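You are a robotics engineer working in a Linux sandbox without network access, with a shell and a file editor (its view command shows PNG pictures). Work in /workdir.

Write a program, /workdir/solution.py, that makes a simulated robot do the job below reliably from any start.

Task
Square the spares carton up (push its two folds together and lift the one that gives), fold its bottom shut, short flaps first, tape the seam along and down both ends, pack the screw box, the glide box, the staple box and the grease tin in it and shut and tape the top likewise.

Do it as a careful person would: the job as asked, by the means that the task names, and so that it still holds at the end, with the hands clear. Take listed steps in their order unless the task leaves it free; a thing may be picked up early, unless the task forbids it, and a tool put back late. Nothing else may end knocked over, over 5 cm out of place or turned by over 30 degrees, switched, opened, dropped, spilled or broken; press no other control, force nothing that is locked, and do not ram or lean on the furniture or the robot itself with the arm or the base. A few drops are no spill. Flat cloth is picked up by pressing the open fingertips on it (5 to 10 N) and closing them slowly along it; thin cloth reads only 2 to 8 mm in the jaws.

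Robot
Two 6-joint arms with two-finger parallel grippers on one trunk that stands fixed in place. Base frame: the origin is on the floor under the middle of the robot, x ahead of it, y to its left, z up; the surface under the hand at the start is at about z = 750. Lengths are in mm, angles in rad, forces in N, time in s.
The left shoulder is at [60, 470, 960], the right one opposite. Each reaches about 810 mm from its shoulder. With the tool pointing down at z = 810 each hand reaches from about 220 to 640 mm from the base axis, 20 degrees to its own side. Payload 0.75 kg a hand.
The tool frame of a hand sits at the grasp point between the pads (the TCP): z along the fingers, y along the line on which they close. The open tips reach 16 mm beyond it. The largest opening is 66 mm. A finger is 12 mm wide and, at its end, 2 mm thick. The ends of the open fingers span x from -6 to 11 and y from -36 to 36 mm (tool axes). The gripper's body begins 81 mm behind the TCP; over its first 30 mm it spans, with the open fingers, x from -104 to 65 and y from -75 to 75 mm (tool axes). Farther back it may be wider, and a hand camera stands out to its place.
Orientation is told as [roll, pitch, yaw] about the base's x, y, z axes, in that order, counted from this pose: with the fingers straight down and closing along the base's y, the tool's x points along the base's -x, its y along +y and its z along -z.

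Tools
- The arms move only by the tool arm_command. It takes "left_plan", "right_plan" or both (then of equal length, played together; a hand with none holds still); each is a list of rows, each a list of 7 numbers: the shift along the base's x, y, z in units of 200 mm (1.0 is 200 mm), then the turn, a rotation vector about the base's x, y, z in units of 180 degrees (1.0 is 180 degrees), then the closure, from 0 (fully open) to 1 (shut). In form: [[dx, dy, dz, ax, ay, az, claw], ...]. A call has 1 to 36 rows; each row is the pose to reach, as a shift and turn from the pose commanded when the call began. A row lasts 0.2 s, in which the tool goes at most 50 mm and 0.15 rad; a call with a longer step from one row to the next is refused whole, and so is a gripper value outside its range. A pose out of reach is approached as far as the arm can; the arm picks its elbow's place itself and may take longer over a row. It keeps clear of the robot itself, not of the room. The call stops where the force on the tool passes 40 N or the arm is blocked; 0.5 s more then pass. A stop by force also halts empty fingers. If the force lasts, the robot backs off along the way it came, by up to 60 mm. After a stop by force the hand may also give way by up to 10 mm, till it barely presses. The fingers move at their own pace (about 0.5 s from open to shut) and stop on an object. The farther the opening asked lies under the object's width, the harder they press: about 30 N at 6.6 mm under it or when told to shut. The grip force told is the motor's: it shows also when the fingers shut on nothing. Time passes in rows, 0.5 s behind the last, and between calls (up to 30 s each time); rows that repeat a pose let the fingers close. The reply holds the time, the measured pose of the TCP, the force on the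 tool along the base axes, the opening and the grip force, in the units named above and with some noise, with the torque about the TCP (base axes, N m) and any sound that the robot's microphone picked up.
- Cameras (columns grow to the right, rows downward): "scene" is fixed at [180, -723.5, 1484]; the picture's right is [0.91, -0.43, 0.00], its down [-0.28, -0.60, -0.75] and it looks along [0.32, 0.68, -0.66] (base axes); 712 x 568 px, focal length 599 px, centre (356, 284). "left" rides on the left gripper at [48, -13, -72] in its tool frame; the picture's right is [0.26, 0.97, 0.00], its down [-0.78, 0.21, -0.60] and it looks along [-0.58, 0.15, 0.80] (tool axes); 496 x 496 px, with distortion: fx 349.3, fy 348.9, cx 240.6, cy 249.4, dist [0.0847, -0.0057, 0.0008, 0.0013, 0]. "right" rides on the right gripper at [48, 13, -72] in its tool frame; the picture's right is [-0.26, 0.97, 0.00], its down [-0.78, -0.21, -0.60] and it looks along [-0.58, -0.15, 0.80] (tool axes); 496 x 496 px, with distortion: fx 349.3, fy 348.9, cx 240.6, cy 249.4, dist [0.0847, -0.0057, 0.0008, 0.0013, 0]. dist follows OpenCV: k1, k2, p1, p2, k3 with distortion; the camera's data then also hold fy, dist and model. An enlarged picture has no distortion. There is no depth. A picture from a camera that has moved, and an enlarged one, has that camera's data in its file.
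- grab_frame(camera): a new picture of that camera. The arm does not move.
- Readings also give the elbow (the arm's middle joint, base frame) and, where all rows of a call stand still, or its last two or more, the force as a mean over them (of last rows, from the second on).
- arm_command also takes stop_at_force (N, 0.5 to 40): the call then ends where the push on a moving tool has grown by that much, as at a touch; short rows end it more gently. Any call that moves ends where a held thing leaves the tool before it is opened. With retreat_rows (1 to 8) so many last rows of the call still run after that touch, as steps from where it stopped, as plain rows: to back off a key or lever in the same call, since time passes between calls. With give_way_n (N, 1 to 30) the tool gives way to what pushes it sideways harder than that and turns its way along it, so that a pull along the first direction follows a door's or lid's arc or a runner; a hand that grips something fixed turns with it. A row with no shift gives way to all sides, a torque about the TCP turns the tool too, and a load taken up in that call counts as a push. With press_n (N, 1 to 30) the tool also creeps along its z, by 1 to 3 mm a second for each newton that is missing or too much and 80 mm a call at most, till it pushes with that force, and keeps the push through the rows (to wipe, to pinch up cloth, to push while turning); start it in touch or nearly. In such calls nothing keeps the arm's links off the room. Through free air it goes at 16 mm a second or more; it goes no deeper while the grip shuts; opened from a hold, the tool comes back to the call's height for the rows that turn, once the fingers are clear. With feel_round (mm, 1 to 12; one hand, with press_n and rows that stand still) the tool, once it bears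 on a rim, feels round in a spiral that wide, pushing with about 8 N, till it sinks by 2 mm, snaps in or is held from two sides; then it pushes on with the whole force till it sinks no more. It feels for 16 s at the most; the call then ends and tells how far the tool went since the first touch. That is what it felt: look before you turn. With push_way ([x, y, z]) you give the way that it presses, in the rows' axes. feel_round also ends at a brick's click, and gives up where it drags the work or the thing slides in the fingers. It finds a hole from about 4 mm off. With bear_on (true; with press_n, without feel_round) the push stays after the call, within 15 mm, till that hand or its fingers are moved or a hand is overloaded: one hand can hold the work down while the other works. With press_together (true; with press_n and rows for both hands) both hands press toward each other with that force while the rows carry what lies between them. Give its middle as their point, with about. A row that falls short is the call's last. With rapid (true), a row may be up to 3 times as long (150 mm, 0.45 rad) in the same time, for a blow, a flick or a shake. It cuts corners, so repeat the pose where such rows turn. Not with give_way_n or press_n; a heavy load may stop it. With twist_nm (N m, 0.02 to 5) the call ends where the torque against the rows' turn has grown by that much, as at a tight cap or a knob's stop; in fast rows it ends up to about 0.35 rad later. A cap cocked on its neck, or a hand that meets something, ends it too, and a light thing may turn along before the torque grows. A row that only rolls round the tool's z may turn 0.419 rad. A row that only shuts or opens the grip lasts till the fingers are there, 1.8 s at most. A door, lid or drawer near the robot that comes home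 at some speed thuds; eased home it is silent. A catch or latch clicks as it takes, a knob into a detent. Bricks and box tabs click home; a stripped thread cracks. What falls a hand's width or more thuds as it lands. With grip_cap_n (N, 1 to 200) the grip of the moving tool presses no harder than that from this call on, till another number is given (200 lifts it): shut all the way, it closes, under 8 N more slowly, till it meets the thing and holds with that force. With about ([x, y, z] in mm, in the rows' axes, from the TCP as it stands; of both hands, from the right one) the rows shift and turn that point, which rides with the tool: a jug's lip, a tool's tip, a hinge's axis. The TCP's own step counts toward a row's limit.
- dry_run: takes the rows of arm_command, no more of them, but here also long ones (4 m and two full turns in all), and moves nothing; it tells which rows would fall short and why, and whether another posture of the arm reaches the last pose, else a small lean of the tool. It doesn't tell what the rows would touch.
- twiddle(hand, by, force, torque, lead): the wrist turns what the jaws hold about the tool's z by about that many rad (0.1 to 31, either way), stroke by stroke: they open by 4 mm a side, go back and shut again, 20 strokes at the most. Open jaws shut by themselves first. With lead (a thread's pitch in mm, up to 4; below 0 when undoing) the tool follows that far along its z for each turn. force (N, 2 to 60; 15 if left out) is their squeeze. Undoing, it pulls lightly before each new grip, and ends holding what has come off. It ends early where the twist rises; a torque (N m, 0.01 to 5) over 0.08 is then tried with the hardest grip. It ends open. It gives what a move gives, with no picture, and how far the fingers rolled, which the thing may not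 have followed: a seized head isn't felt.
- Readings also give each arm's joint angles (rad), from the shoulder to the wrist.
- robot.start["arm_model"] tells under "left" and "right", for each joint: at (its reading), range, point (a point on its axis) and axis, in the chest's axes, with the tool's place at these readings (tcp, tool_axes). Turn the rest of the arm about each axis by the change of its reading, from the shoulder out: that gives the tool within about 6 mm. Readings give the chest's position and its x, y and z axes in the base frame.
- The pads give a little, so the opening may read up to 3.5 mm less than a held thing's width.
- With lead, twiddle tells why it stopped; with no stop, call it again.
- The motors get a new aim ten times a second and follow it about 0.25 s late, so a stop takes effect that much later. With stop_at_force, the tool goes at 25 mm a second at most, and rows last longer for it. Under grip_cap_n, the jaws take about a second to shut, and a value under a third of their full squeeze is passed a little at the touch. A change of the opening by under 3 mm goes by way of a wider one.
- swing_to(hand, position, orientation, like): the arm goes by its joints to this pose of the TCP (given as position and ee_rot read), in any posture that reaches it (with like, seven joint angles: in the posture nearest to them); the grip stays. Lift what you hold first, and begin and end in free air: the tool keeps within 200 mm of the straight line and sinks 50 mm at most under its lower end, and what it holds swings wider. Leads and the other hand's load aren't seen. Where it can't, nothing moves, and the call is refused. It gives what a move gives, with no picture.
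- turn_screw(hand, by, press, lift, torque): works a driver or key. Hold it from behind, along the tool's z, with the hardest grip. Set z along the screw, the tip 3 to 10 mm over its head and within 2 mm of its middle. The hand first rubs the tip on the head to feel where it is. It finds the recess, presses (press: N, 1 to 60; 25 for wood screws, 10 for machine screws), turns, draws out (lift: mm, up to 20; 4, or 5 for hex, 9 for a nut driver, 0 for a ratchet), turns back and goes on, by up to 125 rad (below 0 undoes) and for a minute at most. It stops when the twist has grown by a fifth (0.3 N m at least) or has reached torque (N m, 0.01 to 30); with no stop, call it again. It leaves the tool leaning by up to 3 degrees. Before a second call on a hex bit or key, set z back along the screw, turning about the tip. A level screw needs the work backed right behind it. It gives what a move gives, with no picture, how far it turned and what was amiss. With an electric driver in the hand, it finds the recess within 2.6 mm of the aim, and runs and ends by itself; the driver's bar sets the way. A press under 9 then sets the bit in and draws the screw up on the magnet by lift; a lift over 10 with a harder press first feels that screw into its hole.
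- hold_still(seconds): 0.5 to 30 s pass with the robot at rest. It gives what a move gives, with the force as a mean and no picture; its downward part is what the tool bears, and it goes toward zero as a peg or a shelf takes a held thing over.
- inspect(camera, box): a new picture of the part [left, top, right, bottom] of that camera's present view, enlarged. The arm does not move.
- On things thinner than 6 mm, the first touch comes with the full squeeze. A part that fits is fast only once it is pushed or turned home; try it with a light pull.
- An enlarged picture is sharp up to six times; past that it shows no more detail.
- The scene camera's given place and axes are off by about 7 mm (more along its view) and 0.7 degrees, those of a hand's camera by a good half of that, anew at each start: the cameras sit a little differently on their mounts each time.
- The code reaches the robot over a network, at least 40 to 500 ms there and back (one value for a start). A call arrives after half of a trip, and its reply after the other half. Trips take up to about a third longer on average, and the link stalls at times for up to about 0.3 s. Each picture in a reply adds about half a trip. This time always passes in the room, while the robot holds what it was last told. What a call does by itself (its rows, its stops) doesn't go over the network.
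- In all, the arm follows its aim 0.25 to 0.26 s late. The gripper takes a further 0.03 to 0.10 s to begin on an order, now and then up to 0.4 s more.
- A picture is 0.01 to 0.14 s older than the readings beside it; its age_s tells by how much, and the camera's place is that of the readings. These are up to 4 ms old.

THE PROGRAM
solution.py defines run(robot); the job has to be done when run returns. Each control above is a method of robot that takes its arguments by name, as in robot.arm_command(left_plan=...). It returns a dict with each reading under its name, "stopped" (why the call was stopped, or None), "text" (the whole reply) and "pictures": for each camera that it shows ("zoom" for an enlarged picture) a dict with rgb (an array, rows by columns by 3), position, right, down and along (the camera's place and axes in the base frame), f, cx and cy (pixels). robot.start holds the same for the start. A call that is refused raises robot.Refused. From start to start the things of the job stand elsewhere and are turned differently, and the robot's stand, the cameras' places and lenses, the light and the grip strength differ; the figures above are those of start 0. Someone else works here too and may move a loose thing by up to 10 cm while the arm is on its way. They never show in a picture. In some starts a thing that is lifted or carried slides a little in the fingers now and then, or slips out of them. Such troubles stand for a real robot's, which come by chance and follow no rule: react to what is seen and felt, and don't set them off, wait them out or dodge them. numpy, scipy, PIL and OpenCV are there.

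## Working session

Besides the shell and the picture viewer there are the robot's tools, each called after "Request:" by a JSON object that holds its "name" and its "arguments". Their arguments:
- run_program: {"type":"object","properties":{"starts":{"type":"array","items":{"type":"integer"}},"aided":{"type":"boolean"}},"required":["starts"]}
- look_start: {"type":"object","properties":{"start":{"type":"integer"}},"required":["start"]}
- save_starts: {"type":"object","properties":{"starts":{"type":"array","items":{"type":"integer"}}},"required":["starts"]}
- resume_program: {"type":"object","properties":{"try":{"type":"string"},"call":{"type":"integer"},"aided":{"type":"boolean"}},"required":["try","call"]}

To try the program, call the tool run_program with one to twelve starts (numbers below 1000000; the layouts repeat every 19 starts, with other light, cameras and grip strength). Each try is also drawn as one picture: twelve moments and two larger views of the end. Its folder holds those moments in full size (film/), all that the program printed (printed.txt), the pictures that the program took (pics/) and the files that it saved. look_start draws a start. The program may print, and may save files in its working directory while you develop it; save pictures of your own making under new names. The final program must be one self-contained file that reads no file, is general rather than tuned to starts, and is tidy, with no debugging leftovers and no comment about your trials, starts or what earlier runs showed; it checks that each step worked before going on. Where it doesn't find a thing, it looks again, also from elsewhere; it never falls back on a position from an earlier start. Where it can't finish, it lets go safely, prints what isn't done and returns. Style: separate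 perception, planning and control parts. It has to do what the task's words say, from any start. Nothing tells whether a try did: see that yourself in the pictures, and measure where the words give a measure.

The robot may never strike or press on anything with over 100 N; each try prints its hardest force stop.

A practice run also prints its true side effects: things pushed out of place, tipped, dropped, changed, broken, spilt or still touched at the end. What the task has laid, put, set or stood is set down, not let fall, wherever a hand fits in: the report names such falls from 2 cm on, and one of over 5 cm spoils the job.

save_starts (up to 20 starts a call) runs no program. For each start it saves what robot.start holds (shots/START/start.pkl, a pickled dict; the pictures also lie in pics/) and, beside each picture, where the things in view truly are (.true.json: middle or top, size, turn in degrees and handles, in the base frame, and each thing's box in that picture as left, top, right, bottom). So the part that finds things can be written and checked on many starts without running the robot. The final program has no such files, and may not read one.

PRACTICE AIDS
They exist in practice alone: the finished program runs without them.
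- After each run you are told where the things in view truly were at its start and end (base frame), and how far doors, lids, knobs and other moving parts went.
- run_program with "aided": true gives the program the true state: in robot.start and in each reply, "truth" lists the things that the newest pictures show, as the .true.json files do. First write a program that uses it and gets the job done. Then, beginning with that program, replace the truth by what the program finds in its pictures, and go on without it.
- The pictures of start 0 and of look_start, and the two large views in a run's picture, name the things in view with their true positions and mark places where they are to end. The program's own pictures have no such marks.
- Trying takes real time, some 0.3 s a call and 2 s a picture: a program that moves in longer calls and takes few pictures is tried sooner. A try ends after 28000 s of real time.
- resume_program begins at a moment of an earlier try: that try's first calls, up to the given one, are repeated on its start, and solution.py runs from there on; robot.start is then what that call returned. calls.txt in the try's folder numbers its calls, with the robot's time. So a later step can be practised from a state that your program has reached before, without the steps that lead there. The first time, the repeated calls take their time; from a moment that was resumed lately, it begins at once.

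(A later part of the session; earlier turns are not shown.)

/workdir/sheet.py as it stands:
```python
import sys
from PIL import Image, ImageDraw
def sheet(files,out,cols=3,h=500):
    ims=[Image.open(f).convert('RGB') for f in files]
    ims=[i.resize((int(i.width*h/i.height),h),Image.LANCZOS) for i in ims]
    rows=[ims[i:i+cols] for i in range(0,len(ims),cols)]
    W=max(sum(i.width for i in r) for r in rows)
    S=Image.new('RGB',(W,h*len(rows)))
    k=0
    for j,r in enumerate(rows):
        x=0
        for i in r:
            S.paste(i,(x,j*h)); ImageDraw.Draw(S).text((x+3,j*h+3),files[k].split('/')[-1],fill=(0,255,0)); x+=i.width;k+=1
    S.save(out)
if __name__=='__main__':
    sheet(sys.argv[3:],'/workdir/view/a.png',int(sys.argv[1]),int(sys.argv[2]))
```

Request:
{"name": "run_program", "arguments": {"starts": [116,117,118,119,120,121,122,123,124,125,126,127]}}

```text
start 116: the program ran to its end; ended at 1128 s after 569 calls; force stops 0; side effects: none; picture: runs/100_start116/film.png
truly, at the start (base frame, mm): screw box middle [327.0, 243.0, 771.0], turned -12.0 degrees; spares carton inside top [298.0, 28.0, 828.0], turned -91.0 degrees; glide box middle [438.0, 325.0, 781.0], turned -12.0 degrees; staple box middle [417.0, 226.0, 768.0], turned -12.0 degrees; grease tin middle [348.0, 344.0, 774.0], turned -12.0 degrees; spares carton left wall middle [341.0, 62.0, 758.0], turned to 2.0 degrees (shut 90.0, open 0.0); spares carton front top flap middle [427.0, 25.0, 752.0], turned to 0.0 degrees (shut 90.0, open 0.0); spares carton left top flap middle [424.0, 60.0, 758.0], turned to 0.0 degrees (shut 90.0, open 0.0); spares carton back wall middle [337.0, -123.0, 761.0], turned to 178.0 degrees (shut 90.0, open 0.0);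 spares carton front bottom flap middle [254.0, 29.0, 752.0], turned to 0.0 degrees (shut 90.0, open 0.0); spares carton left bottom flap middle [259.0, 64.0, 758.0], turned to 0.0 degrees (shut 90.0, open 0.0); spares carton back top flap middle [424.0, -125.0, 761.0], turned to 0.0 degrees (shut 90.0, open 0.0); spares carton back bottom flap middle [251.0, -121.0, 761.0], turned to 0.0 degrees (shut 90.0, open 0.0); spares carton right wall middle [337.0, -159.0, 754.0], turned to 2.0 degrees (shut 90.0, open 0.0); spares carton right bottom flap middle [254.0, -157.0, 754.0], turned to -0.0 degrees (shut 90.0, open 0.0); picking tray middle [382.0, 284.0, 757.0], turned -12.0 degrees
truly, at the end (base frame, mm): spares carton middle [385.0, -103.0, 800.0], turned -55.0 degrees; spares carton right top flap middle [365.0, -211.0, 844.0], turned to 90.1 degrees (shut 90.0, open 0.0); spares carton front top flap middle [354.0, -125.0, 848.0], turned to 90.3 degrees (shut 90.0, open 0.0)
truly, parts that move: spares carton left wall turns from 90 (shut) to 0 (open) degrees: 2 at the start, 2 to 135 on the way, 87.7 at the end; spares carton front top flap turns from 90 (shut) to 0 (open) degrees: 0 at the start, -37.4 to 90.3 on the way, 90.3 at the end; spares carton left top flap turns from 90 (shut) to 0 (open) degrees: 0 at the start, 0 to 92.1 on the way, 90 at the end; spares carton back wall turns from 90 (shut) to 0 (open) degrees: 178 at the start, 45 to 178 on the way, 92.3 at the end; spares carton front bottom flap turns from 90 (shut) to 0 (open) degrees: 0 at the start, 0 to 90.3 on the way, 90 at the end; spares carton left bottom flap turns from 90 (shut) to 0 (open) degrees: 0 at the start, 0 to 161.2 on the way, 89.7 at the end; spares carton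 back top flap turns from 90 (shut) to 0 (open) degrees: 0 at the start, -41.4 to 90.3 on the way, 90.1 at the end; spares carton back bottom flap turns from 90 (shut) to 0 (open) degrees: 0 at the start, 0 to 90.3 on the way, 90 at the end
The carton is packed, shut and taped.

start 117: the program ran to its end; ended at 1277 s after 572 calls; force stops 0; side effects: none; picture: runs/100_start117/film.png
truly, at the start (base frame, mm): screw box middle [410.0, 369.0, 771.0], turned -161.0 degrees; spares carton inside top [308.0, -95.0, 828.0], turned -89.0 degrees; glide box middle [358.0, 240.0, 781.0], turned -161.0 degrees; staple box middle [324.0, 336.0, 768.0], turned -161.0 degrees; grease tin middle [445.0, 270.0, 774.0], turned -161.0 degrees; picking tray middle [384.0, 304.0, 757.0], turned -161.0 degrees; spares carton left wall middle [349.0, -59.0, 758.0], turned to 2.0 degrees (shut 90.0, open 0.0); spares carton left bottom flap middle [267.0, -61.0, 758.0], turned to 0.0 degrees (shut 90.0, open 0.0); spares carton left top flap middle [432.0, -57.0, 758.0], turned to 0.0 degrees (shut 90.0, open 0.0); spares carton front bottom flap middle [264.0, -96.0, 752.0], turned to 0.0 degrees (shut 90.0, open 0.0); spares carton front top flap middle [436.0, -92.0, 752.0], turned to 0.0 degrees (shut 90.0, open 0.0); cross-head screwdriver middle [616.0, 200.0, 764.0], turned -95.0 degrees; spares carton back wall middle [354.0, -244.0, 761.0], turned to 178.0 degrees (shut 90.0, open 0.0); screw middle [586.0, 24.0, 821.0], turned -90.0 degrees; spares carton back bottom flap middle [268.0, -246.0, 761.0], turned to 0.0 degrees (shut 90.0, open 0.0); spares carton back top flap middle [440.0, -242.0, 761.0], turned to 0.0 degrees (shut 90.0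, open 0.0)
truly, at the end (base frame, mm): spares carton middle [387.0, -106.0, 800.0], turned -56.0 degrees; spares carton right top flap middle [366.0, -213.0, 844.0], turned to 90.1 degrees (shut 90.0, open 0.0); spares carton front top flap middle [356.0, -127.0, 848.0], turned to 90.3 degrees (shut 90.0, open 0.0)
truly, parts that move: spares carton left wall turns from 90 (shut) to 0 (open) degrees: 2 at the start, 2 to 135 on the way, 87.4 at the end; spares carton left bottom flap turns from 90 (shut) to 0 (open) degrees: 0 at the start, 0 to 156.3 on the way, 89.7 at the end; spares carton left top flap turns from 90 (shut) to 0 (open) degrees: 0 at the start, 0 to 92.1 on the way, 90 at the end; spares carton front bottom flap turns from 90 (shut) to 0 (open) degrees: 0 at the start, 0 to 90.3 on the way, 90 at the end; spares carton front top flap turns from 90 (shut) to 0 (open) degrees: 0 at the start, -36.7 to 90.3 on the way, 90.3 at the end; spares carton back wall turns from 90 (shut) to 0 (open) degrees: 178 at the start, 45 to 178 on the way, 92.6 at the end; spares carton back bottom flap turns from 90 (shut) to 0 (open) degrees: 0 at the start, 0 to 90.3 on the way, 90 at the end; spares carton back top flap turns from 90 (shut) to 0 (open) degrees: 0 at the start, -40.6 to 90.3 on the way, 90.1 at the end
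The carton is packed, shut and taped.

start 118: the program ran to its end; ended at 1139 s after 567 calls; force stops 0; side effects: none; picture: runs/100_start118/film.png
truly, at the start (base frame, mm): spares carton middle [407.0, -150.0, 752.0], turned -100.0 degrees; screw box middle [355.0, 193.0, 771.0], turned -11.0 degrees; spares carton inside top [365.0, -143.0, 828.0], turned -100.0 degrees; glide box middle [465.0, 278.0, 781.0], turned -11.0 degrees; staple box middle [446.0, 178.0, 768.0], turned -11.0 degrees; grease tin middle [375.0, 296.0, 774.0], turned -11.0 degrees; spares carton left bottom flap middle [332.0, -101.0, 758.0], turned to 0.0 degrees (shut 90.0, open 0.0); spares carton front bottom flap middle [322.0, -135.0, 752.0], turned to 0.0 degrees (shut 90.0, open 0.0); picking tray middle [410.0, 236.0, 757.0], turned -11.0 degrees; spares carton left wall middle [413.0, -116.0, 758.0], turned to 2.0 degrees (shut 90.0, open 0.0); spares carton back bottom flap middle [295.0, -282.0, 761.0], turned to 0.0 degrees (shut 90.0, open 0.0); spares carton back wall middle [379.0, -298.0, 761.0], turned to 178.0 degrees (shut 90.0, open 0.0); spares carton left top flap middle [494.0, -131.0, 758.0], turned to 0.0 degrees (shut 90.0, open 0.0); spares carton front top flap middle [492.0, -166.0, 752.0], turned to 0.0 degrees (shut 90.0, open 0.0); spares carton back top flap middle [464.0, -313.0, 761.0], turned to 0.0 degrees (shut 90.0, open 0.0); cross-head screwdriver middle [666.0, 150.0, 764.0], turned -95.0 degrees
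truly, at the end (base frame, mm): spares carton middle [423.0, -102.0, 800.0], turned -53.0 degrees; spares carton front top flap middle [393.0, -125.0, 848.0], turned to 90.3 degrees (shut 90.0, open 0.0); spares carton back top flap middle [333.0, -174.0, 848.0], turned to 90.2 degrees (shut 90.0, open 0.0)
truly, parts that move: spares carton left bottom flap turns from 90 (shut) to 0 (open) degrees: 0 at the start, 0 to 156.2 on the way, 89.7 at the end; spares carton front bottom flap turns from 90 (shut) to 0 (open) degrees: 0 at the start, 0 to 90.3 on the way, 90 at the end; spares carton left wall turns from 90 (shut) to 0 (open) degrees: 2 at the start, 2 to 135 on the way, 88.9 at the end; spares carton back bottom flap turns from 90 (shut) to 0 (open) degrees: 0 at the start, 0 to 90.3 on the way, 90 at the end; spares carton back wall turns from 90 (shut) to 0 (open) degrees: 178 at the start, 45 to 178 on the way, 91.1 at the end; spares carton left top flap turns from 90 (shut) to 0 (open) degrees: 0 at the start, 0 to 92.1 on the way, 90 at the end; spares carton front top flap turns from 90 (shut) to 0 (open) degrees: 0 at the start, -40.4 to 90.3 on the way, 90.3 at the end; spares carton back top flap turns from 90 (shut) to 0 (open) degrees: 0 at the start, -41.4 to 90.3 on the way, 90.2 at the end
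The carton is packed, shut and taped.

start 119: the program ran to its end; ended at 1238 s after 576 calls; force stops 0; side effects: none; picture: runs/100_start119/film.png
truly, at the start (base frame, mm): spares carton middle [445.0, -66.0, 752.0], turned -93.0 degrees; screw box middle [484.0, 350.0, 771.0], turned -180.0 degrees; spares carton inside top [403.0, -64.0, 828.0], turned -93.0 degrees; glide box middle [393.0, 246.0, 781.0], turned -180.0 degrees; staple box middle [392.0, 348.0, 768.0], turned -180.0 degrees; grease tin middle [485.0, 246.0, 774.0], turned -180.0 degrees; spares carton left bottom flap middle [364.0, -26.0, 758.0], turned to 0.0 degrees (shut 90.0, open 0.0); spares carton front bottom flap middle [359.0, -61.0, 752.0], turned to 0.0 degrees (shut 90.0, open 0.0); spares carton left wall middle [447.0, -31.0, 758.0], turned to 2.0 degrees (shut 90.0, open 0.0); spares carton back bottom flap middle [351.0, -211.0, 761.0], turned to 0.0 degrees (shut 90.0, open 0.0); picking tray middle [439.0, 298.0, 757.0], turned -180.0 degrees; spares carton back wall middle [437.0, -215.0, 761.0], turned to 178.0 degrees (shut 90.0, open 0.0); spares carton right bottom flap middle [353.0, -246.0, 754.0], turned to -0.0 degrees (shut 90.0, open 0.0); spares carton left top flap middle [529.0, -35.0, 758.0], turned to 0.0 degrees (shut 90.0, open 0.0); spares carton front top flap middle [531.0, -70.0, 752.0], turned to 0.0 degrees (shut 90.0, open 0.0); spares carton right wall middle [435.0, -251.0, 754.0], turned to 2.0 degrees (shut 90.0, open 0.0)
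truly, at the end (base frame, mm): spares carton middle [440.0, -109.0, 800.0], turned -54.0 degrees; spares carton right top flap middle [421.0, -216.0, 844.0], turned to 90.6 degrees (shut 90.0, open 0.0); spares carton back top flap middle [350.0, -180.0, 848.0], turned to 90.0 degrees (shut 90.0, open 0.0); spares carton front top flap middle [409.0, -131.0, 848.0], turned to 90.3 degrees (shut 90.0, open 0.0)
truly, parts that move: spares carton left bottom flap turns from 90 (shut) to 0 (open) degrees: 0 at the start, 0 to 155.1 on the way, 89.7 at the end; spares carton front bottom flap turns from 90 (shut) to 0 (open) degrees: 0 at the start, -1.5 to 90.3 on the way, 90 at the end; spares carton left wall turns from 90 (shut) to 0 (open) degrees: 2 at the start, 2 to 135 on the way, 87.8 at the end; spares carton back bottom flap turns from 90 (shut) to 0 (open) degrees: 0 at the start, -2.2 to 90.3 on the way, 90 at the end; spares carton back wall turns from 90 (shut) to 0 (open) degrees: 178 at the start, 45 to 178 on the way, 92.2 at the end; spares carton right bottom flap turns from 90 (shut) to 0 (open) degrees: -0 at the start, -0 to 157.4 on the way, 89.7 at the end; spares carton left top flap turns from 90 (shut) to 0 (open) degrees: 0 at the start, 0 to 92.1 on the way, 90 at the end; spares carton front top flap turns from 90 (shut) to 0 (open) degrees: 0 at the start, -44.9 to 90.3 on the way, 90.3 at the end
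The carton is packed, shut and taped.

start 120: the program ran to its end; ended at 1134 s after 572 calls; force stops 0; side effects: none; picture: runs/100_start120/film.png
truly, at the start (base frame, mm): spares carton middle [429.0, -200.0, 752.0], turned -90.0 degrees; screw box middle [475.0, 156.0, 771.0], turned 166.0 degrees; spares carton inside top [387.0, -200.0, 828.0], turned -90.0 degrees; glide box middle [361.0, 78.0, 781.0], turned 166.0 degrees; staple box middle [386.0, 177.0, 768.0], turned 166.0 degrees; grease tin middle [450.0, 55.0, 774.0], turned 166.0 degrees; spares carton left bottom flap middle [347.0, -165.0, 758.0], turned to 0.0 degrees (shut 90.0, open 0.0); picking tray middle [418.0, 117.0, 757.0], turned 166.0 degrees; spares carton left wall middle [429.0, -165.0, 758.0], turned to 2.0 degrees (shut 90.0, open 0.0); spares carton front bottom flap middle [343.0, -200.0, 752.0], turned to 0.0 degrees (shut 90.0, open 0.0); spares carton left top flap middle [512.0, -165.0, 758.0], turned to 0.0 degrees (shut 90.0, open 0.0); spares carton back bottom flap middle [343.0, -350.0, 761.0], turned to 0.0 degrees (shut 90.0, open 0.0); spares carton front top flap middle [516.0, -200.0, 752.0], turned to 0.0 degrees (shut 90.0, open 0.0); spares carton back wall middle [429.0, -350.0, 761.0], turned to 178.0 degrees (shut 90.0, open 0.0); spares carton right bottom flap middle [347.0, -385.0, 754.0], turned to -0.0 degrees (shut 90.0, open 0.0); spares carton right wall middle [429.0, -385.0, 754.0], turned to 2.0 degrees (shut 90.0, open 0.0)
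truly, at the end (base frame, mm): spares carton middle [446.0, -104.0, 800.0], turned -56.0 degrees; spares carton right top flap middle [424.0, -211.0, 844.0], turned to 90.1 degrees (shut 90.0, open 0.0); spares carton back top flap middle [354.0, -174.0, 848.0], turned to 90.1 degrees (shut 90.0, open 0.0); spares carton front top flap middle [414.0, -125.0, 848.0], turned to 90.3 degrees (shut 90.0, open 0.0)
truly, parts that move: spares carton left bottom flap turns from 90 (shut) to 0 (open) degrees: 0 at the start, 0 to 158.9 on the way, 89.7 at the end; spares carton left wall turns from 90 (shut) to 0 (open) degrees: 2 at the start, 2 to 135 on the way, 87.4 at the end; spares carton front bottom flap turns from 90 (shut) to 0 (open) degrees: 0 at the start, 0 to 90.3 on the way, 90 at the end; spares carton left top flap turns from 90 (shut) to 0 (open) degrees: 0 at the start, 0 to 92.1 on the way, 90 at the end; spares carton back bottom flap turns from 90 (shut) to 0 (open) degrees: 0 at the start, 0 to 90.3 on the way, 90 at the end; spares carton front top flap turns from 90 (shut) to 0 (open) degrees: 0 at the start, -39.3 to 90.3 on the way, 90.3 at the end; spares carton back wall turns from 90 (shut) to 0 (open) degrees: 178 at the start, 45 to 178 on the way, 92.6 at the end; spares carton right bottom flap turns from 90 (shut) to 0 (open) degrees: -0 at the start, -0 to 154 on the way, 89.7 at the end
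The carton is packed, shut and taped.

start 121: the program ran to its end; ended at 1243 s after 569 calls; force stops 0; side effects: none; picture: runs/100_start121/film.png
truly, at the start (base frame, mm): screw box middle [350.0, 132.0, 771.0], turned 9.0 degrees; spares carton inside top [348.0, -211.0, 828.0], turned -97.0 degrees; glide box middle [426.0, 248.0, 781.0], turned 9.0 degrees; staple box middle [441.0, 147.0, 768.0], turned 9.0 degrees; grease tin middle [335.0, 234.0, 774.0], turned 9.0 degrees; picking tray middle [388.0, 190.0, 757.0], turned 9.0 degrees; spares carton left wall middle [394.0, -182.0, 758.0], turned to 2.0 degrees (shut 90.0, open 0.0); spares carton left bottom flap middle [312.0, -171.0, 758.0], turned to 0.0 degrees (shut 90.0, open 0.0); spares carton front bottom flap middle [304.0, -206.0, 752.0], turned to 0.0 degrees (shut 90.0, open 0.0); spares carton left top flap middle [476.0, -193.0, 758.0], turned to 0.0 degrees (shut 90.0, open 0.0); spares carton front top flap middle [475.0, -228.0, 752.0], turned to 0.0 degrees (shut 90.0, open 0.0); spares carton back wall middle [370.0, -366.0, 761.0], turned to 178.0 degrees (shut 90.0, open 0.0); spares carton back bottom flap middle [284.0, -354.0, 761.0], turned to 0.0 degrees (shut 90.0, open 0.0); spares carton back top flap middle [456.0, -377.0, 761.0], turned to 0.0 degrees (shut 90.0, open 0.0); spares carton right wall middle [366.0, -401.0, 754.0], turned to 2.0 degrees (shut 90.0, open 0.0); spares carton right bottom flap middle [284.0, -390.0, 754.0], turned to -0.0 degrees (shut 90.0, open 0.0)
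truly, at the end (base frame, mm): spares carton middle [409.0, -98.0, 800.0], turned -54.0 degrees; spares carton right top flap middle [391.0, -205.0, 844.0], turned to 90.1 degrees (shut 90.0, open 0.0); spares carton front top flap middle [378.0, -120.0, 848.0], turned to 90.3 degrees (shut 90.0, open 0.0); spares carton back top flap middle [319.0, -170.0, 848.0], turned to 90.0 degrees (shut 90.0, open 0.0)
truly, parts that move: spares carton left wall turns from 90 (shut) to 0 (open) degrees: 2 at the start, 2 to 135 on the way, 88.1 at the end; spares carton left bottom flap turns from 90 (shut) to 0 (open) degrees: 0 at the start, 0 to 157.9 on the way, 89.7 at the end; spares carton front bottom flap turns from 90 (shut) to 0 (open) degrees: 0 at the start, 0 to 90.3 on the way, 90 at the end; spares carton left top flap turns from 90 (shut) to 0 (open) degrees: 0 at the start, 0 to 92.1 on the way, 90 at the end; spares carton front top flap turns from 90 (shut) to 0 (open) degrees: 0 at the start, -36.9 to 90.3 on the way, 90.3 at the end; spares carton back wall turns from 90 (shut) to 0 (open) degrees: 178 at the start, 45 to 178 on the way, 91.9 at the end; spares carton back bottom flap turns from 90 (shut) to 0 (open) degrees: 0 at the start, 0 to 90.3 on the way, 90 at the end; spares carton back top flap turns from 90 (shut) to 0 (open) degrees: 0 at the start, -43.4 to 90.3 on the way, 90 at the end
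The carton is packed, shut and taped.

start 122: the program ran to its end; ended at 1198 s after 591 calls; force stops 1, the hardest at 40 N; side effects: none; picture: runs/100_start122/film.png
truly, at the start (base frame, mm): spares carton middle [393.0, -140.0, 752.0], turned -91.0 degrees; screw box middle [427.0, 107.0, 771.0], turned 98.0 degrees; spares carton inside top [351.0, -140.0, 828.0], turned -91.0 degrees; glide box middle [311.0, 182.0, 781.0], turned 98.0 degrees; staple box middle [412.0, 197.0, 768.0], turned 98.0 degrees; grease tin middle [325.0, 91.0, 774.0], turned 98.0 degrees; picking tray middle [369.0, 145.0, 757.0], turned 98.0 degrees; spares carton left bottom flap middle [311.0, -104.0, 758.0], turned to 0.0 degrees (shut 90.0, open 0.0); spares carton front bottom flap middle [306.0, -139.0, 752.0], turned to 0.0 degrees (shut 90.0, open 0.0); spares carton left wall middle [393.0, -105.0, 758.0], turned to 2.0 degrees (shut 90.0, open 0.0); screw middle [586.0, 24.0, 821.0], turned -90.0 degrees; spares carton back bottom flap middle [304.0, -289.0, 761.0], turned to 0.0 degrees (shut 90.0, open 0.0); spares carton back wall middle [390.0, -290.0, 761.0], turned to 178.0 degrees (shut 90.0, open 0.0); spares carton left top flap middle [476.0, -107.0, 758.0], turned to 0.0 degrees (shut 90.0, open 0.0); spares carton front top flap middle [479.0, -142.0, 752.0], turned to 0.0 degrees (shut 90.0, open 0.0); spares carton back top flap middle [476.0, -292.0, 761.0], turned to 0.0 degrees (shut 90.0, open 0.0)
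truly, at the end (base frame, mm): spares carton middle [411.0, -109.0, 800.0], turned -56.0 degrees; spares carton front top flap middle [380.0, -130.0, 848.0], turned to 90.3 degrees (shut 90.0, open 0.0); spares carton back top flap middle [319.0, -179.0, 848.0], turned to 90.1 degrees (shut 90.0, open 0.0)
truly, parts that move: spares carton left bottom flap turns from 90 (shut) to 0 (open) degrees: 0 at the start, 0 to 157.6 on the way, 89.7 at the end; spares carton front bottom flap turns from 90 (shut) to 0 (open) degrees: 0 at the start, 0 to 90.3 on the way, 90 at the end; spares carton left wall turns from 90 (shut) to 0 (open) degrees: 2 at the start, 2 to 135 on the way, 87.5 at the end; spares carton back bottom flap turns from 90 (shut) to 0 (open) degrees: 0 at the start, 0 to 90.3 on the way, 90 at the end; spares carton back wall turns from 90 (shut) to 0 (open) degrees: 178 at the start, 45 to 178 on the way, 92.5 at the end; spares carton left top flap turns from 90 (shut) to 0 (open) degrees: 0 at the start, 0 to 92.1 on the way, 90 at the end; spares carton front top flap turns from 90 (shut) to 0 (open) degrees: 0 at the start, -37.4 to 90.3 on the way, 90.3 at the end; spares carton back top flap turns from 90 (shut) to 0 (open) degrees: 0 at the start, -40.9 to 90.3 on the way, 90.1 at the end
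Trouble on try 1 to pack the grease tin: stopped in row 3 (left hand): the force on the tool passed its limit at 40 N (the readings are from after the stop); the commanded pose is now the measured one
The carton is packed, shut and taped.

start 123: the program ran to its end; ended at 1172 s after 567 calls; force stops 0; side effects: none; picture: runs/100_start123/film.png
truly, at the start (base frame, mm): spares carton middle [329.0, 0.0, 752.0], turned -90.0 degrees; screw box middle [355.0, 338.0, 771.0], turned 88.0 degrees; spares carton inside top [287.0, 0.0, 828.0], turned -90.0 degrees; glide box middle [253.0, 434.0, 781.0], turned 88.0 degrees; staple box middle [355.0, 430.0, 768.0], turned 88.0 degrees; grease tin middle [251.0, 342.0, 774.0], turned 88.0 degrees; spares carton left bottom flap middle [247.0, 35.0, 758.0], turned to 0.0 degrees (shut 90.0, open 0.0); spares carton left wall middle [329.0, 35.0, 758.0], turned to 2.0 degrees (shut 90.0, open 0.0); spares carton front bottom flap middle [243.0, 0.0, 752.0], turned to 0.0 degrees (shut 90.0, open 0.0); spares carton left top flap middle [412.0, 35.0, 758.0], turned to 0.0 degrees (shut 90.0, open 0.0); spares carton front top flap middle [416.0, 0.0, 752.0], turned to 0.0 degrees (shut 90.0, open 0.0); spares carton back bottom flap middle [243.0, -150.0, 761.0], turned to 0.0 degrees (shut 90.0, open 0.0); spares carton back wall middle [330.0, -150.0, 761.0], turned to 178.0 degrees (shut 90.0, open 0.0); picking tray middle [304.0, 386.0, 757.0], turned 88.0 degrees; spares carton back top flap middle [416.0, -150.0, 761.0], turned to 0.0 degrees (shut 90.0, open 0.0); screw middle [536.0, 124.0, 821.0], turned -90.0 degrees
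truly, at the end (base frame, mm): spares carton middle [381.0, -100.0, 800.0], turned -54.0 degrees; spares carton right top flap middle [363.0, -208.0, 844.0], turned to 90.0 degrees (shut 90.0, open 0.0); spares carton front top flap middle [350.0, -123.0, 848.0], turned to 90.3 degrees (shut 90.0, open 0.0)
truly, parts that move: spares carton left bottom flap turns from 90 (shut) to 0 (open) degrees: 0 at the start, 0 to 158.4 on the way, 89.7 at the end; spares carton left wall turns from 90 (shut) to 0 (open) degrees: 2 at the start, 2 to 135 on the way, 87.6 at the end; spares carton front bottom flap turns from 90 (shut) to 0 (open) degrees: 0 at the start, 0 to 90.3 on the way, 90 at the end; spares carton left top flap turns from 90 (shut) to 0 (open) degrees: 0 at the start, 0 to 92.1 on the way, 90 at the end; spares carton front top flap turns from 90 (shut) to 0 (open) degrees: 0 at the start, -40.4 to 90.3 on the way, 90.3 at the end; spares carton back bottom flap turns from 90 (shut) to 0 (open) degrees: 0 at the start, 0 to 90.3 on the way, 90 at the end; spares carton back wall turns from 90 (shut) to 0 (open) degrees: 178 at the start, 45 to 178 on the way, 92.4 at the end; spares carton back top flap turns from 90 (shut) to 0 (open) degrees: 0 at the start, -41.3 to 90.3 on the way, 90.1 at the end
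The carton is packed, shut and taped.

start 124: the program ran to its end; ended at 1263 s after 577 calls; force stops 0; side effects: none; picture: runs/100_start124/film.png
truly, at the start (base frame, mm): spares carton middle [336.0, -64.0, 752.0], turned -93.0 degrees; screw box middle [300.0, 219.0, 771.0], turned 19.0 degrees; spares carton inside top [294.0, -62.0, 828.0], turned -93.0 degrees; glide box middle [353.0, 348.0, 781.0], turned 19.0 degrees; staple box middle [386.0, 251.0, 768.0], turned 19.0 degrees; grease tin middle [266.0, 318.0, 774.0], turned 19.0 degrees; spares carton left wall middle [338.0, -29.0, 758.0], turned to 2.0 degrees (shut 90.0, open 0.0); spares carton left top flap middle [420.0, -33.0, 758.0], turned to 0.0 degrees (shut 90.0, open 0.0); spares carton front top flap middle [422.0, -69.0, 752.0], turned to 0.0 degrees (shut 90.0, open 0.0); spares carton left bottom flap middle [255.0, -24.0, 758.0], turned to 0.0 degrees (shut 90.0, open 0.0); spares carton front bottom flap middle [250.0, -59.0, 752.0], turned to 0.0 degrees (shut 90.0, open 0.0); spares carton back wall middle [328.0, -214.0, 761.0], turned to 178.0 degrees (shut 90.0, open 0.0); spares carton back top flap middle [414.0, -218.0, 761.0], turned to 0.0 degrees (shut 90.0, open 0.0); spares carton back bottom flap middle [242.0, -209.0, 761.0], turned to 0.0 degrees (shut 90.0, open 0.0); cross-head screwdriver middle [566.0, 250.0, 764.0], turned -95.0 degrees; picking tray middle [326.0, 284.0, 757.0], turned 19.0 degrees
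truly, at the end (base frame, mm): spares carton middle [390.0, -100.0, 800.0], turned -56.0 degrees; carton leaflet middle [670.0, -160.0, 963.0], turned -90.0 degrees; spares carton right top flap middle [369.0, -207.0, 844.0], turned to 90.2 degrees (shut 90.0, open 0.0); spares carton front top flap middle [358.0, -121.0, 848.0], turned to 90.3 degrees (shut 90.0, open 0.0)
truly, parts that move: spares carton left wall turns from 90 (shut) to 0 (open) degrees: 2 at the start, 2 to 135 on the way, 87.5 at the end; spares carton left top flap turns from 90 (shut) to 0 (open) degrees: 0 at the start, 0 to 92 on the way, 90 at the end; spares carton front top flap turns from 90 (shut) to 0 (open) degrees: 0 at the start, -33.8 to 90.3 on the way, 90.3 at the end; spares carton left bottom flap turns from 90 (shut) to 0 (open) degrees: 0 at the start, 0 to 158 on the way, 89.7 at the end; spares carton front bottom flap turns from 90 (shut) to 0 (open) degrees: 0 at the start, 0 to 90.3 on the way, 90 at the end; spares carton back wall turns from 90 (shut) to 0 (open) degrees: 178 at the start, 45 to 178 on the way, 92.5 at the end; spares carton back top flap turns from 90 (shut) to 0 (open) degrees: 0 at the start, -41.7 to 90.3 on the way, 90.1 at the end; spares carton back bottom flap turns from 90 (shut) to 0 (open) degrees: 0 at the start, 0 to 90.3 on the way, 90 at the end
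The carton is packed, shut and taped.

start 125: the program ran to its end; ended at 1200 s after 576 calls; force stops 0; side effects: none; picture: runs/100_start125/film.png
truly, at the start (base frame, mm): spares carton middle [370.0, -106.0, 752.0], turned -92.0 degrees; screw box middle [384.0, 136.0, 771.0], turned 96.0 degrees; spares carton inside top [328.0, -105.0, 828.0], turned -92.0 degrees; glide box middle [270.0, 216.0, 781.0], turned 96.0 degrees; staple box middle [372.0, 227.0, 768.0], turned 96.0 degrees; grease tin middle [280.0, 125.0, 774.0], turned 96.0 degrees; picking tray middle [327.0, 176.0, 757.0], turned 96.0 degrees; spares carton left bottom flap middle [289.0, -69.0, 758.0], turned to 0.0 degrees (shut 90.0, open 0.0); spares carton front bottom flap middle [284.0, -104.0, 752.0], turned to 0.0 degrees (shut 90.0, open 0.0); spares carton left wall middle [371.0, -71.0, 758.0], turned to 2.0 degrees (shut 90.0, open 0.0); spares carton back bottom flap middle [280.0, -253.0, 761.0], turned to 0.0 degrees (shut 90.0, open 0.0); screw middle [536.0, -26.0, 821.0], turned -90.0 degrees; spares carton back wall middle [366.0, -256.0, 761.0], turned to 178.0 degrees (shut 90.0, open 0.0); cross-head screwdriver middle [566.0, 150.0, 764.0], turned -95.0 degrees; spares carton left top flap middle [454.0, -73.0, 758.0], turned to 0.0 degrees (shut 90.0, open 0.0); spares carton front top flap middle [457.0, -109.0, 752.0], turned to 0.0 degrees (shut 90.0, open 0.0)
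truly, at the end (base frame, mm): spares carton middle [388.0, -107.0, 800.0], turned -56.0 degrees; carton leaflet middle [670.0, -260.0, 963.0], turned -90.0 degrees; spares carton right top flap middle [366.0, -214.0, 844.0], turned to 90.0 degrees (shut 90.0, open 0.0); spares carton front top flap middle [356.0, -128.0, 848.0], turned to 90.3 degrees (shut 90.0, open 0.0)
truly, parts that move: spares carton left bottom flap turns from 90 (shut) to 0 (open) degrees: 0 at the start, 0 to 158.4 on the way, 89.7 at the end; spares carton front bottom flap turns from 90 (shut) to 0 (open) degrees: 0 at the start, 0 to 90.3 on the way, 90 at the end; spares carton left wall turns from 90 (shut) to 0 (open) degrees: 2 at the start, 2 to 135 on the way, 87.5 at the end; spares carton back bottom flap turns from 90 (shut) to 0 (open) degrees: 0 at the start, 0 to 90.3 on the way, 90 at the end; spares carton back wall turns from 90 (shut) to 0 (open) degrees: 178 at the start, 45 to 178 on the way, 92.5 at the end; spares carton left top flap turns from 90 (shut) to 0 (open) degrees: 0 at the start, 0 to 92.1 on the way, 90 at the end; spares carton front top flap turns from 90 (shut) to 0 (open) degrees: 0 at the start, -40.5 to 90.3 on the way, 90.3 at the end; spares carton back top flap turns from 90 (shut) to 0 (open) degrees: 0 at the start, -41.3 to 90.3 on the way, 90.1 at the end
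The carton is packed, shut and taped.

start 126: the program ran to its end; ended at 1115 s after 568 calls; force stops 0; side effects: none; picture: runs/100_start126/film.png
truly, at the start (base frame, mm): spares carton middle [385.0, -47.0, 752.0], turned -100.0 degrees; screw box middle [371.0, 320.0, 772.0], turned 0.0 degrees; spares carton inside top [344.0, -39.0, 828.0], turned -100.0 degrees; glide box middle [463.0, 423.0, 783.0], turned 0.0 degrees; staple box middle [463.0, 322.0, 769.0], turned 0.0 degrees; grease tin middle [371.0, 424.0, 776.0], turned 0.0 degrees; picking tray middle [416.0, 371.0, 758.0], turned 0.0 degrees; spares carton left bottom flap middle [310.0, 2.0, 758.0], turned to 0.0 degrees (shut 90.0, open 0.0); spares carton front bottom flap middle [300.0, -31.0, 752.0], turned to 0.0 degrees (shut 90.0, open 0.0); spares carton left wall middle [391.0, -12.0, 758.0], turned to 2.0 degrees (shut 90.0, open 0.0); cross-head screwdriver middle [616.0, 300.0, 764.0], turned -95.0 degrees; screw middle [586.0, 124.0, 821.0], turned -90.0 degrees; spares carton back bottom flap middle [274.0, -179.0, 761.0], turned to 0.0 degrees (shut 90.0, open 0.0); screw middle [676.0, 320.0, 770.0], turned 172.0 degrees; spares carton left top flap middle [472.0, -27.0, 758.0], turned to 0.0 degrees (shut 90.0, open 0.0); spares carton back wall middle [358.0, -194.0, 761.0], turned to 178.0 degrees (shut 90.0, open 0.0)
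truly, at the end (base frame, mm): spares carton middle [401.0, -105.0, 800.0], turned -56.0 degrees; spares carton front top flap middle [370.0, -127.0, 848.0], turned to 90.3 degrees (shut 90.0, open 0.0)
truly, parts that move: spares carton left bottom flap turns from 90 (shut) to 0 (open) degrees: 0 at the start, 0 to 157 on the way, 89.7 at the end; spares carton front bottom flap turns from 90 (shut) to 0 (open) degrees: 0 at the start, 0 to 90.3 on the way, 90 at the end; spares carton left wall turns from 90 (shut) to 0 (open) degrees: 2 at the start, 2 to 135 on the way, 87.7 at the end; spares carton back bottom flap turns from 90 (shut) to 0 (open) degrees: 0 at the start, 0 to 90.3 on the way, 90 at the end; spares carton left top flap turns from 90 (shut) to 0 (open) degrees: 0 at the start, 0 to 92 on the way, 90 at the end; spares carton back wall turns from 90 (shut) to 0 (open) degrees: 178 at the start, 45 to 178 on the way, 92.3 at the end; spares carton back top flap turns from 90 (shut) to 0 (open) degrees: 0 at the start, -38.7 to 90.3 on the way, 90.1 at the end; spares carton front top flap turns from 90 (shut) to 0 (open) degrees: 0 at the start, -42.7 to 90.3 on the way, 90.3 at the end
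The carton is packed, shut and taped.

start 127: the program ran to its end; ended at 1267 s after 570 calls; force stops 0; side effects: none; picture: runs/100_start127/film.png
truly, at the start (base frame, mm): spares carton middle [434.0, -67.0, 752.0], turned -83.0 degrees; screw box middle [504.0, 346.0, 771.0], turned 114.0 degrees; spares carton inside top [392.0, -72.0, 828.0], turned -83.0 degrees; glide box middle [372.0, 388.0, 781.0], turned 114.0 degrees; staple box middle [465.0, 429.0, 768.0], turned 114.0 degrees; grease tin middle [409.0, 304.0, 774.0], turned 114.0 degrees; spares carton left bottom flap middle [348.0, -43.0, 758.0], turned to 0.0 degrees (shut 90.0, open 0.0); spares carton front bottom flap middle [348.0, -78.0, 752.0], turned to 0.0 degrees (shut 90.0, open 0.0); spares carton left wall middle [429.0, -32.0, 758.0], turned to 2.0 degrees (shut 90.0, open 0.0); spares carton back bottom flap middle [367.0, -227.0, 761.0], turned to 0.0 degrees (shut 90.0, open 0.0); spares carton back wall middle [453.0, -216.0, 761.0], turned to 178.0 degrees (shut 90.0, open 0.0); spares carton left top flap middle [511.0, -22.0, 758.0], turned to 0.0 degrees (shut 90.0, open 0.0); spares carton front top flap middle [520.0, -56.0, 752.0], turned to 0.0 degrees (shut 90.0, open 0.0); spares carton right bottom flap middle [375.0, -261.0, 754.0], turned to -0.0 degrees (shut 90.0, open 0.0); spares carton right wall middle [457.0, -251.0, 754.0], turned to 2.0 degrees (shut 90.0, open 0.0); spares carton back top flap middle [538.0, -205.0, 761.0], turned to 0.0 degrees (shut 90.0, open 0.0)
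truly, at the end (base frame, mm): spares carton middle [446.0, -110.0, 800.0], turned -56.0 degrees; spares carton right top flap middle [424.0, -217.0, 844.0], turned to 90.6 degrees (shut 90.0, open 0.0); spares carton back top flap middle [354.0, -180.0, 848.0], turned to 90.1 degrees (shut 90.0, open 0.0); spares carton front top flap middle [415.0, -131.0, 848.0], turned to 90.3 degrees (shut 90.0, open 0.0)
truly, parts that move: spares carton left bottom flap turns from 90 (shut) to 0 (open) degrees: 0 at the start, 0 to 157 on the way, 89.7 at the end; spares carton front bottom flap turns from 90 (shut) to 0 (open) degrees: 0 at the start, 0 to 90.3 on the way, 90 at the end; spares carton left wall turns from 90 (shut) to 0 (open) degrees: 2 at the start, 2 to 135 on the way, 87.5 at the end; spares carton back bottom flap turns from 90 (shut) to 0 (open) degrees: 0 at the start, -0.2 to 90.4 on the way, 90 at the end; spares carton back wall turns from 90 (shut) to 0 (open) degrees: 178 at the start, 45 to 178 on the way, 92.5 at the end; spares carton left top flap turns from 90 (shut) to 0 (open) degrees: 0 at the start, 0 to 92 on the way, 90 at the end; spares carton front top flap turns from 90 (shut) to 0 (open) degrees: 0 at the start, -44.2 to 90.3 on the way, 90.3 at the end; spares carton right bottom flap turns from 90 (shut) to 0 (open) degrees: -0 at the start, -0 to 160 on the way, 89.7 at the end
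The carton is packed, shut and taped.
```

```bash
cd /workdir; ./py an/final.py 100 && cp view/a.png view/final100.png && ./py an/inside.py 100 && cp view/a.png view/inside100.png; cat an/inside.py
```

```text
100_start116 []
100_start117 []
100_start118 []
100_start119 []
100_start120 []
100_start121 []
100_start122 []
100_start123 []
100_start124 []
100_start125 []
100_start126 []
100_start127 []
from lib import *
ims=[]
for d in [d for r in sys.argv[1:] for d in sorted(glob.glob(f'/workdir/runs/{r}*'))]:
    F=sorted(glob.glob(d+'/pics/*.png'),key=lambda f:int(os.path.basename(f).split('_')[0])); s=''.join(os.path.basename(f).split('_')[1][0] for f in F)
    i=s.rfind('lrrlrrrlll'); i=i if i>0 else s.rfind('lrrlr')
    a=cv2.imread(F[i])[::-1,::-1,::-1].copy(); b=cv2.imread(sorted(glob.glob(d+'/film/*.png'))[-1])[:,:,::-1]
    cv2.putText(a,d.split('start')[1],(10,40),0,1.2,(255,255,0),3); ims+=[a,b[60:,100:612]]
grid(ims,6,250)Traceback (most recent call last):
  File "/workdir/an/final.py", line 31, in <module>
    grid(ims,2,180 if len(ims)<14 else 140)
    ~~~~^^^^^^^^^^^^^^^^^^^^^^^^^^^^^^^^^^^
  File "/workdir/lib.py", line 16, in grid
    rows=[np.hstack(ims[i:i+cols]) for i in range(0,len(ims),cols)]; W=max(r.shape[1] for r in rows)
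                                                                       ~~~^^^^^^^^^^^^^^^^^^^^^^^^^^
ValueError: max() iterable argument is empty
```

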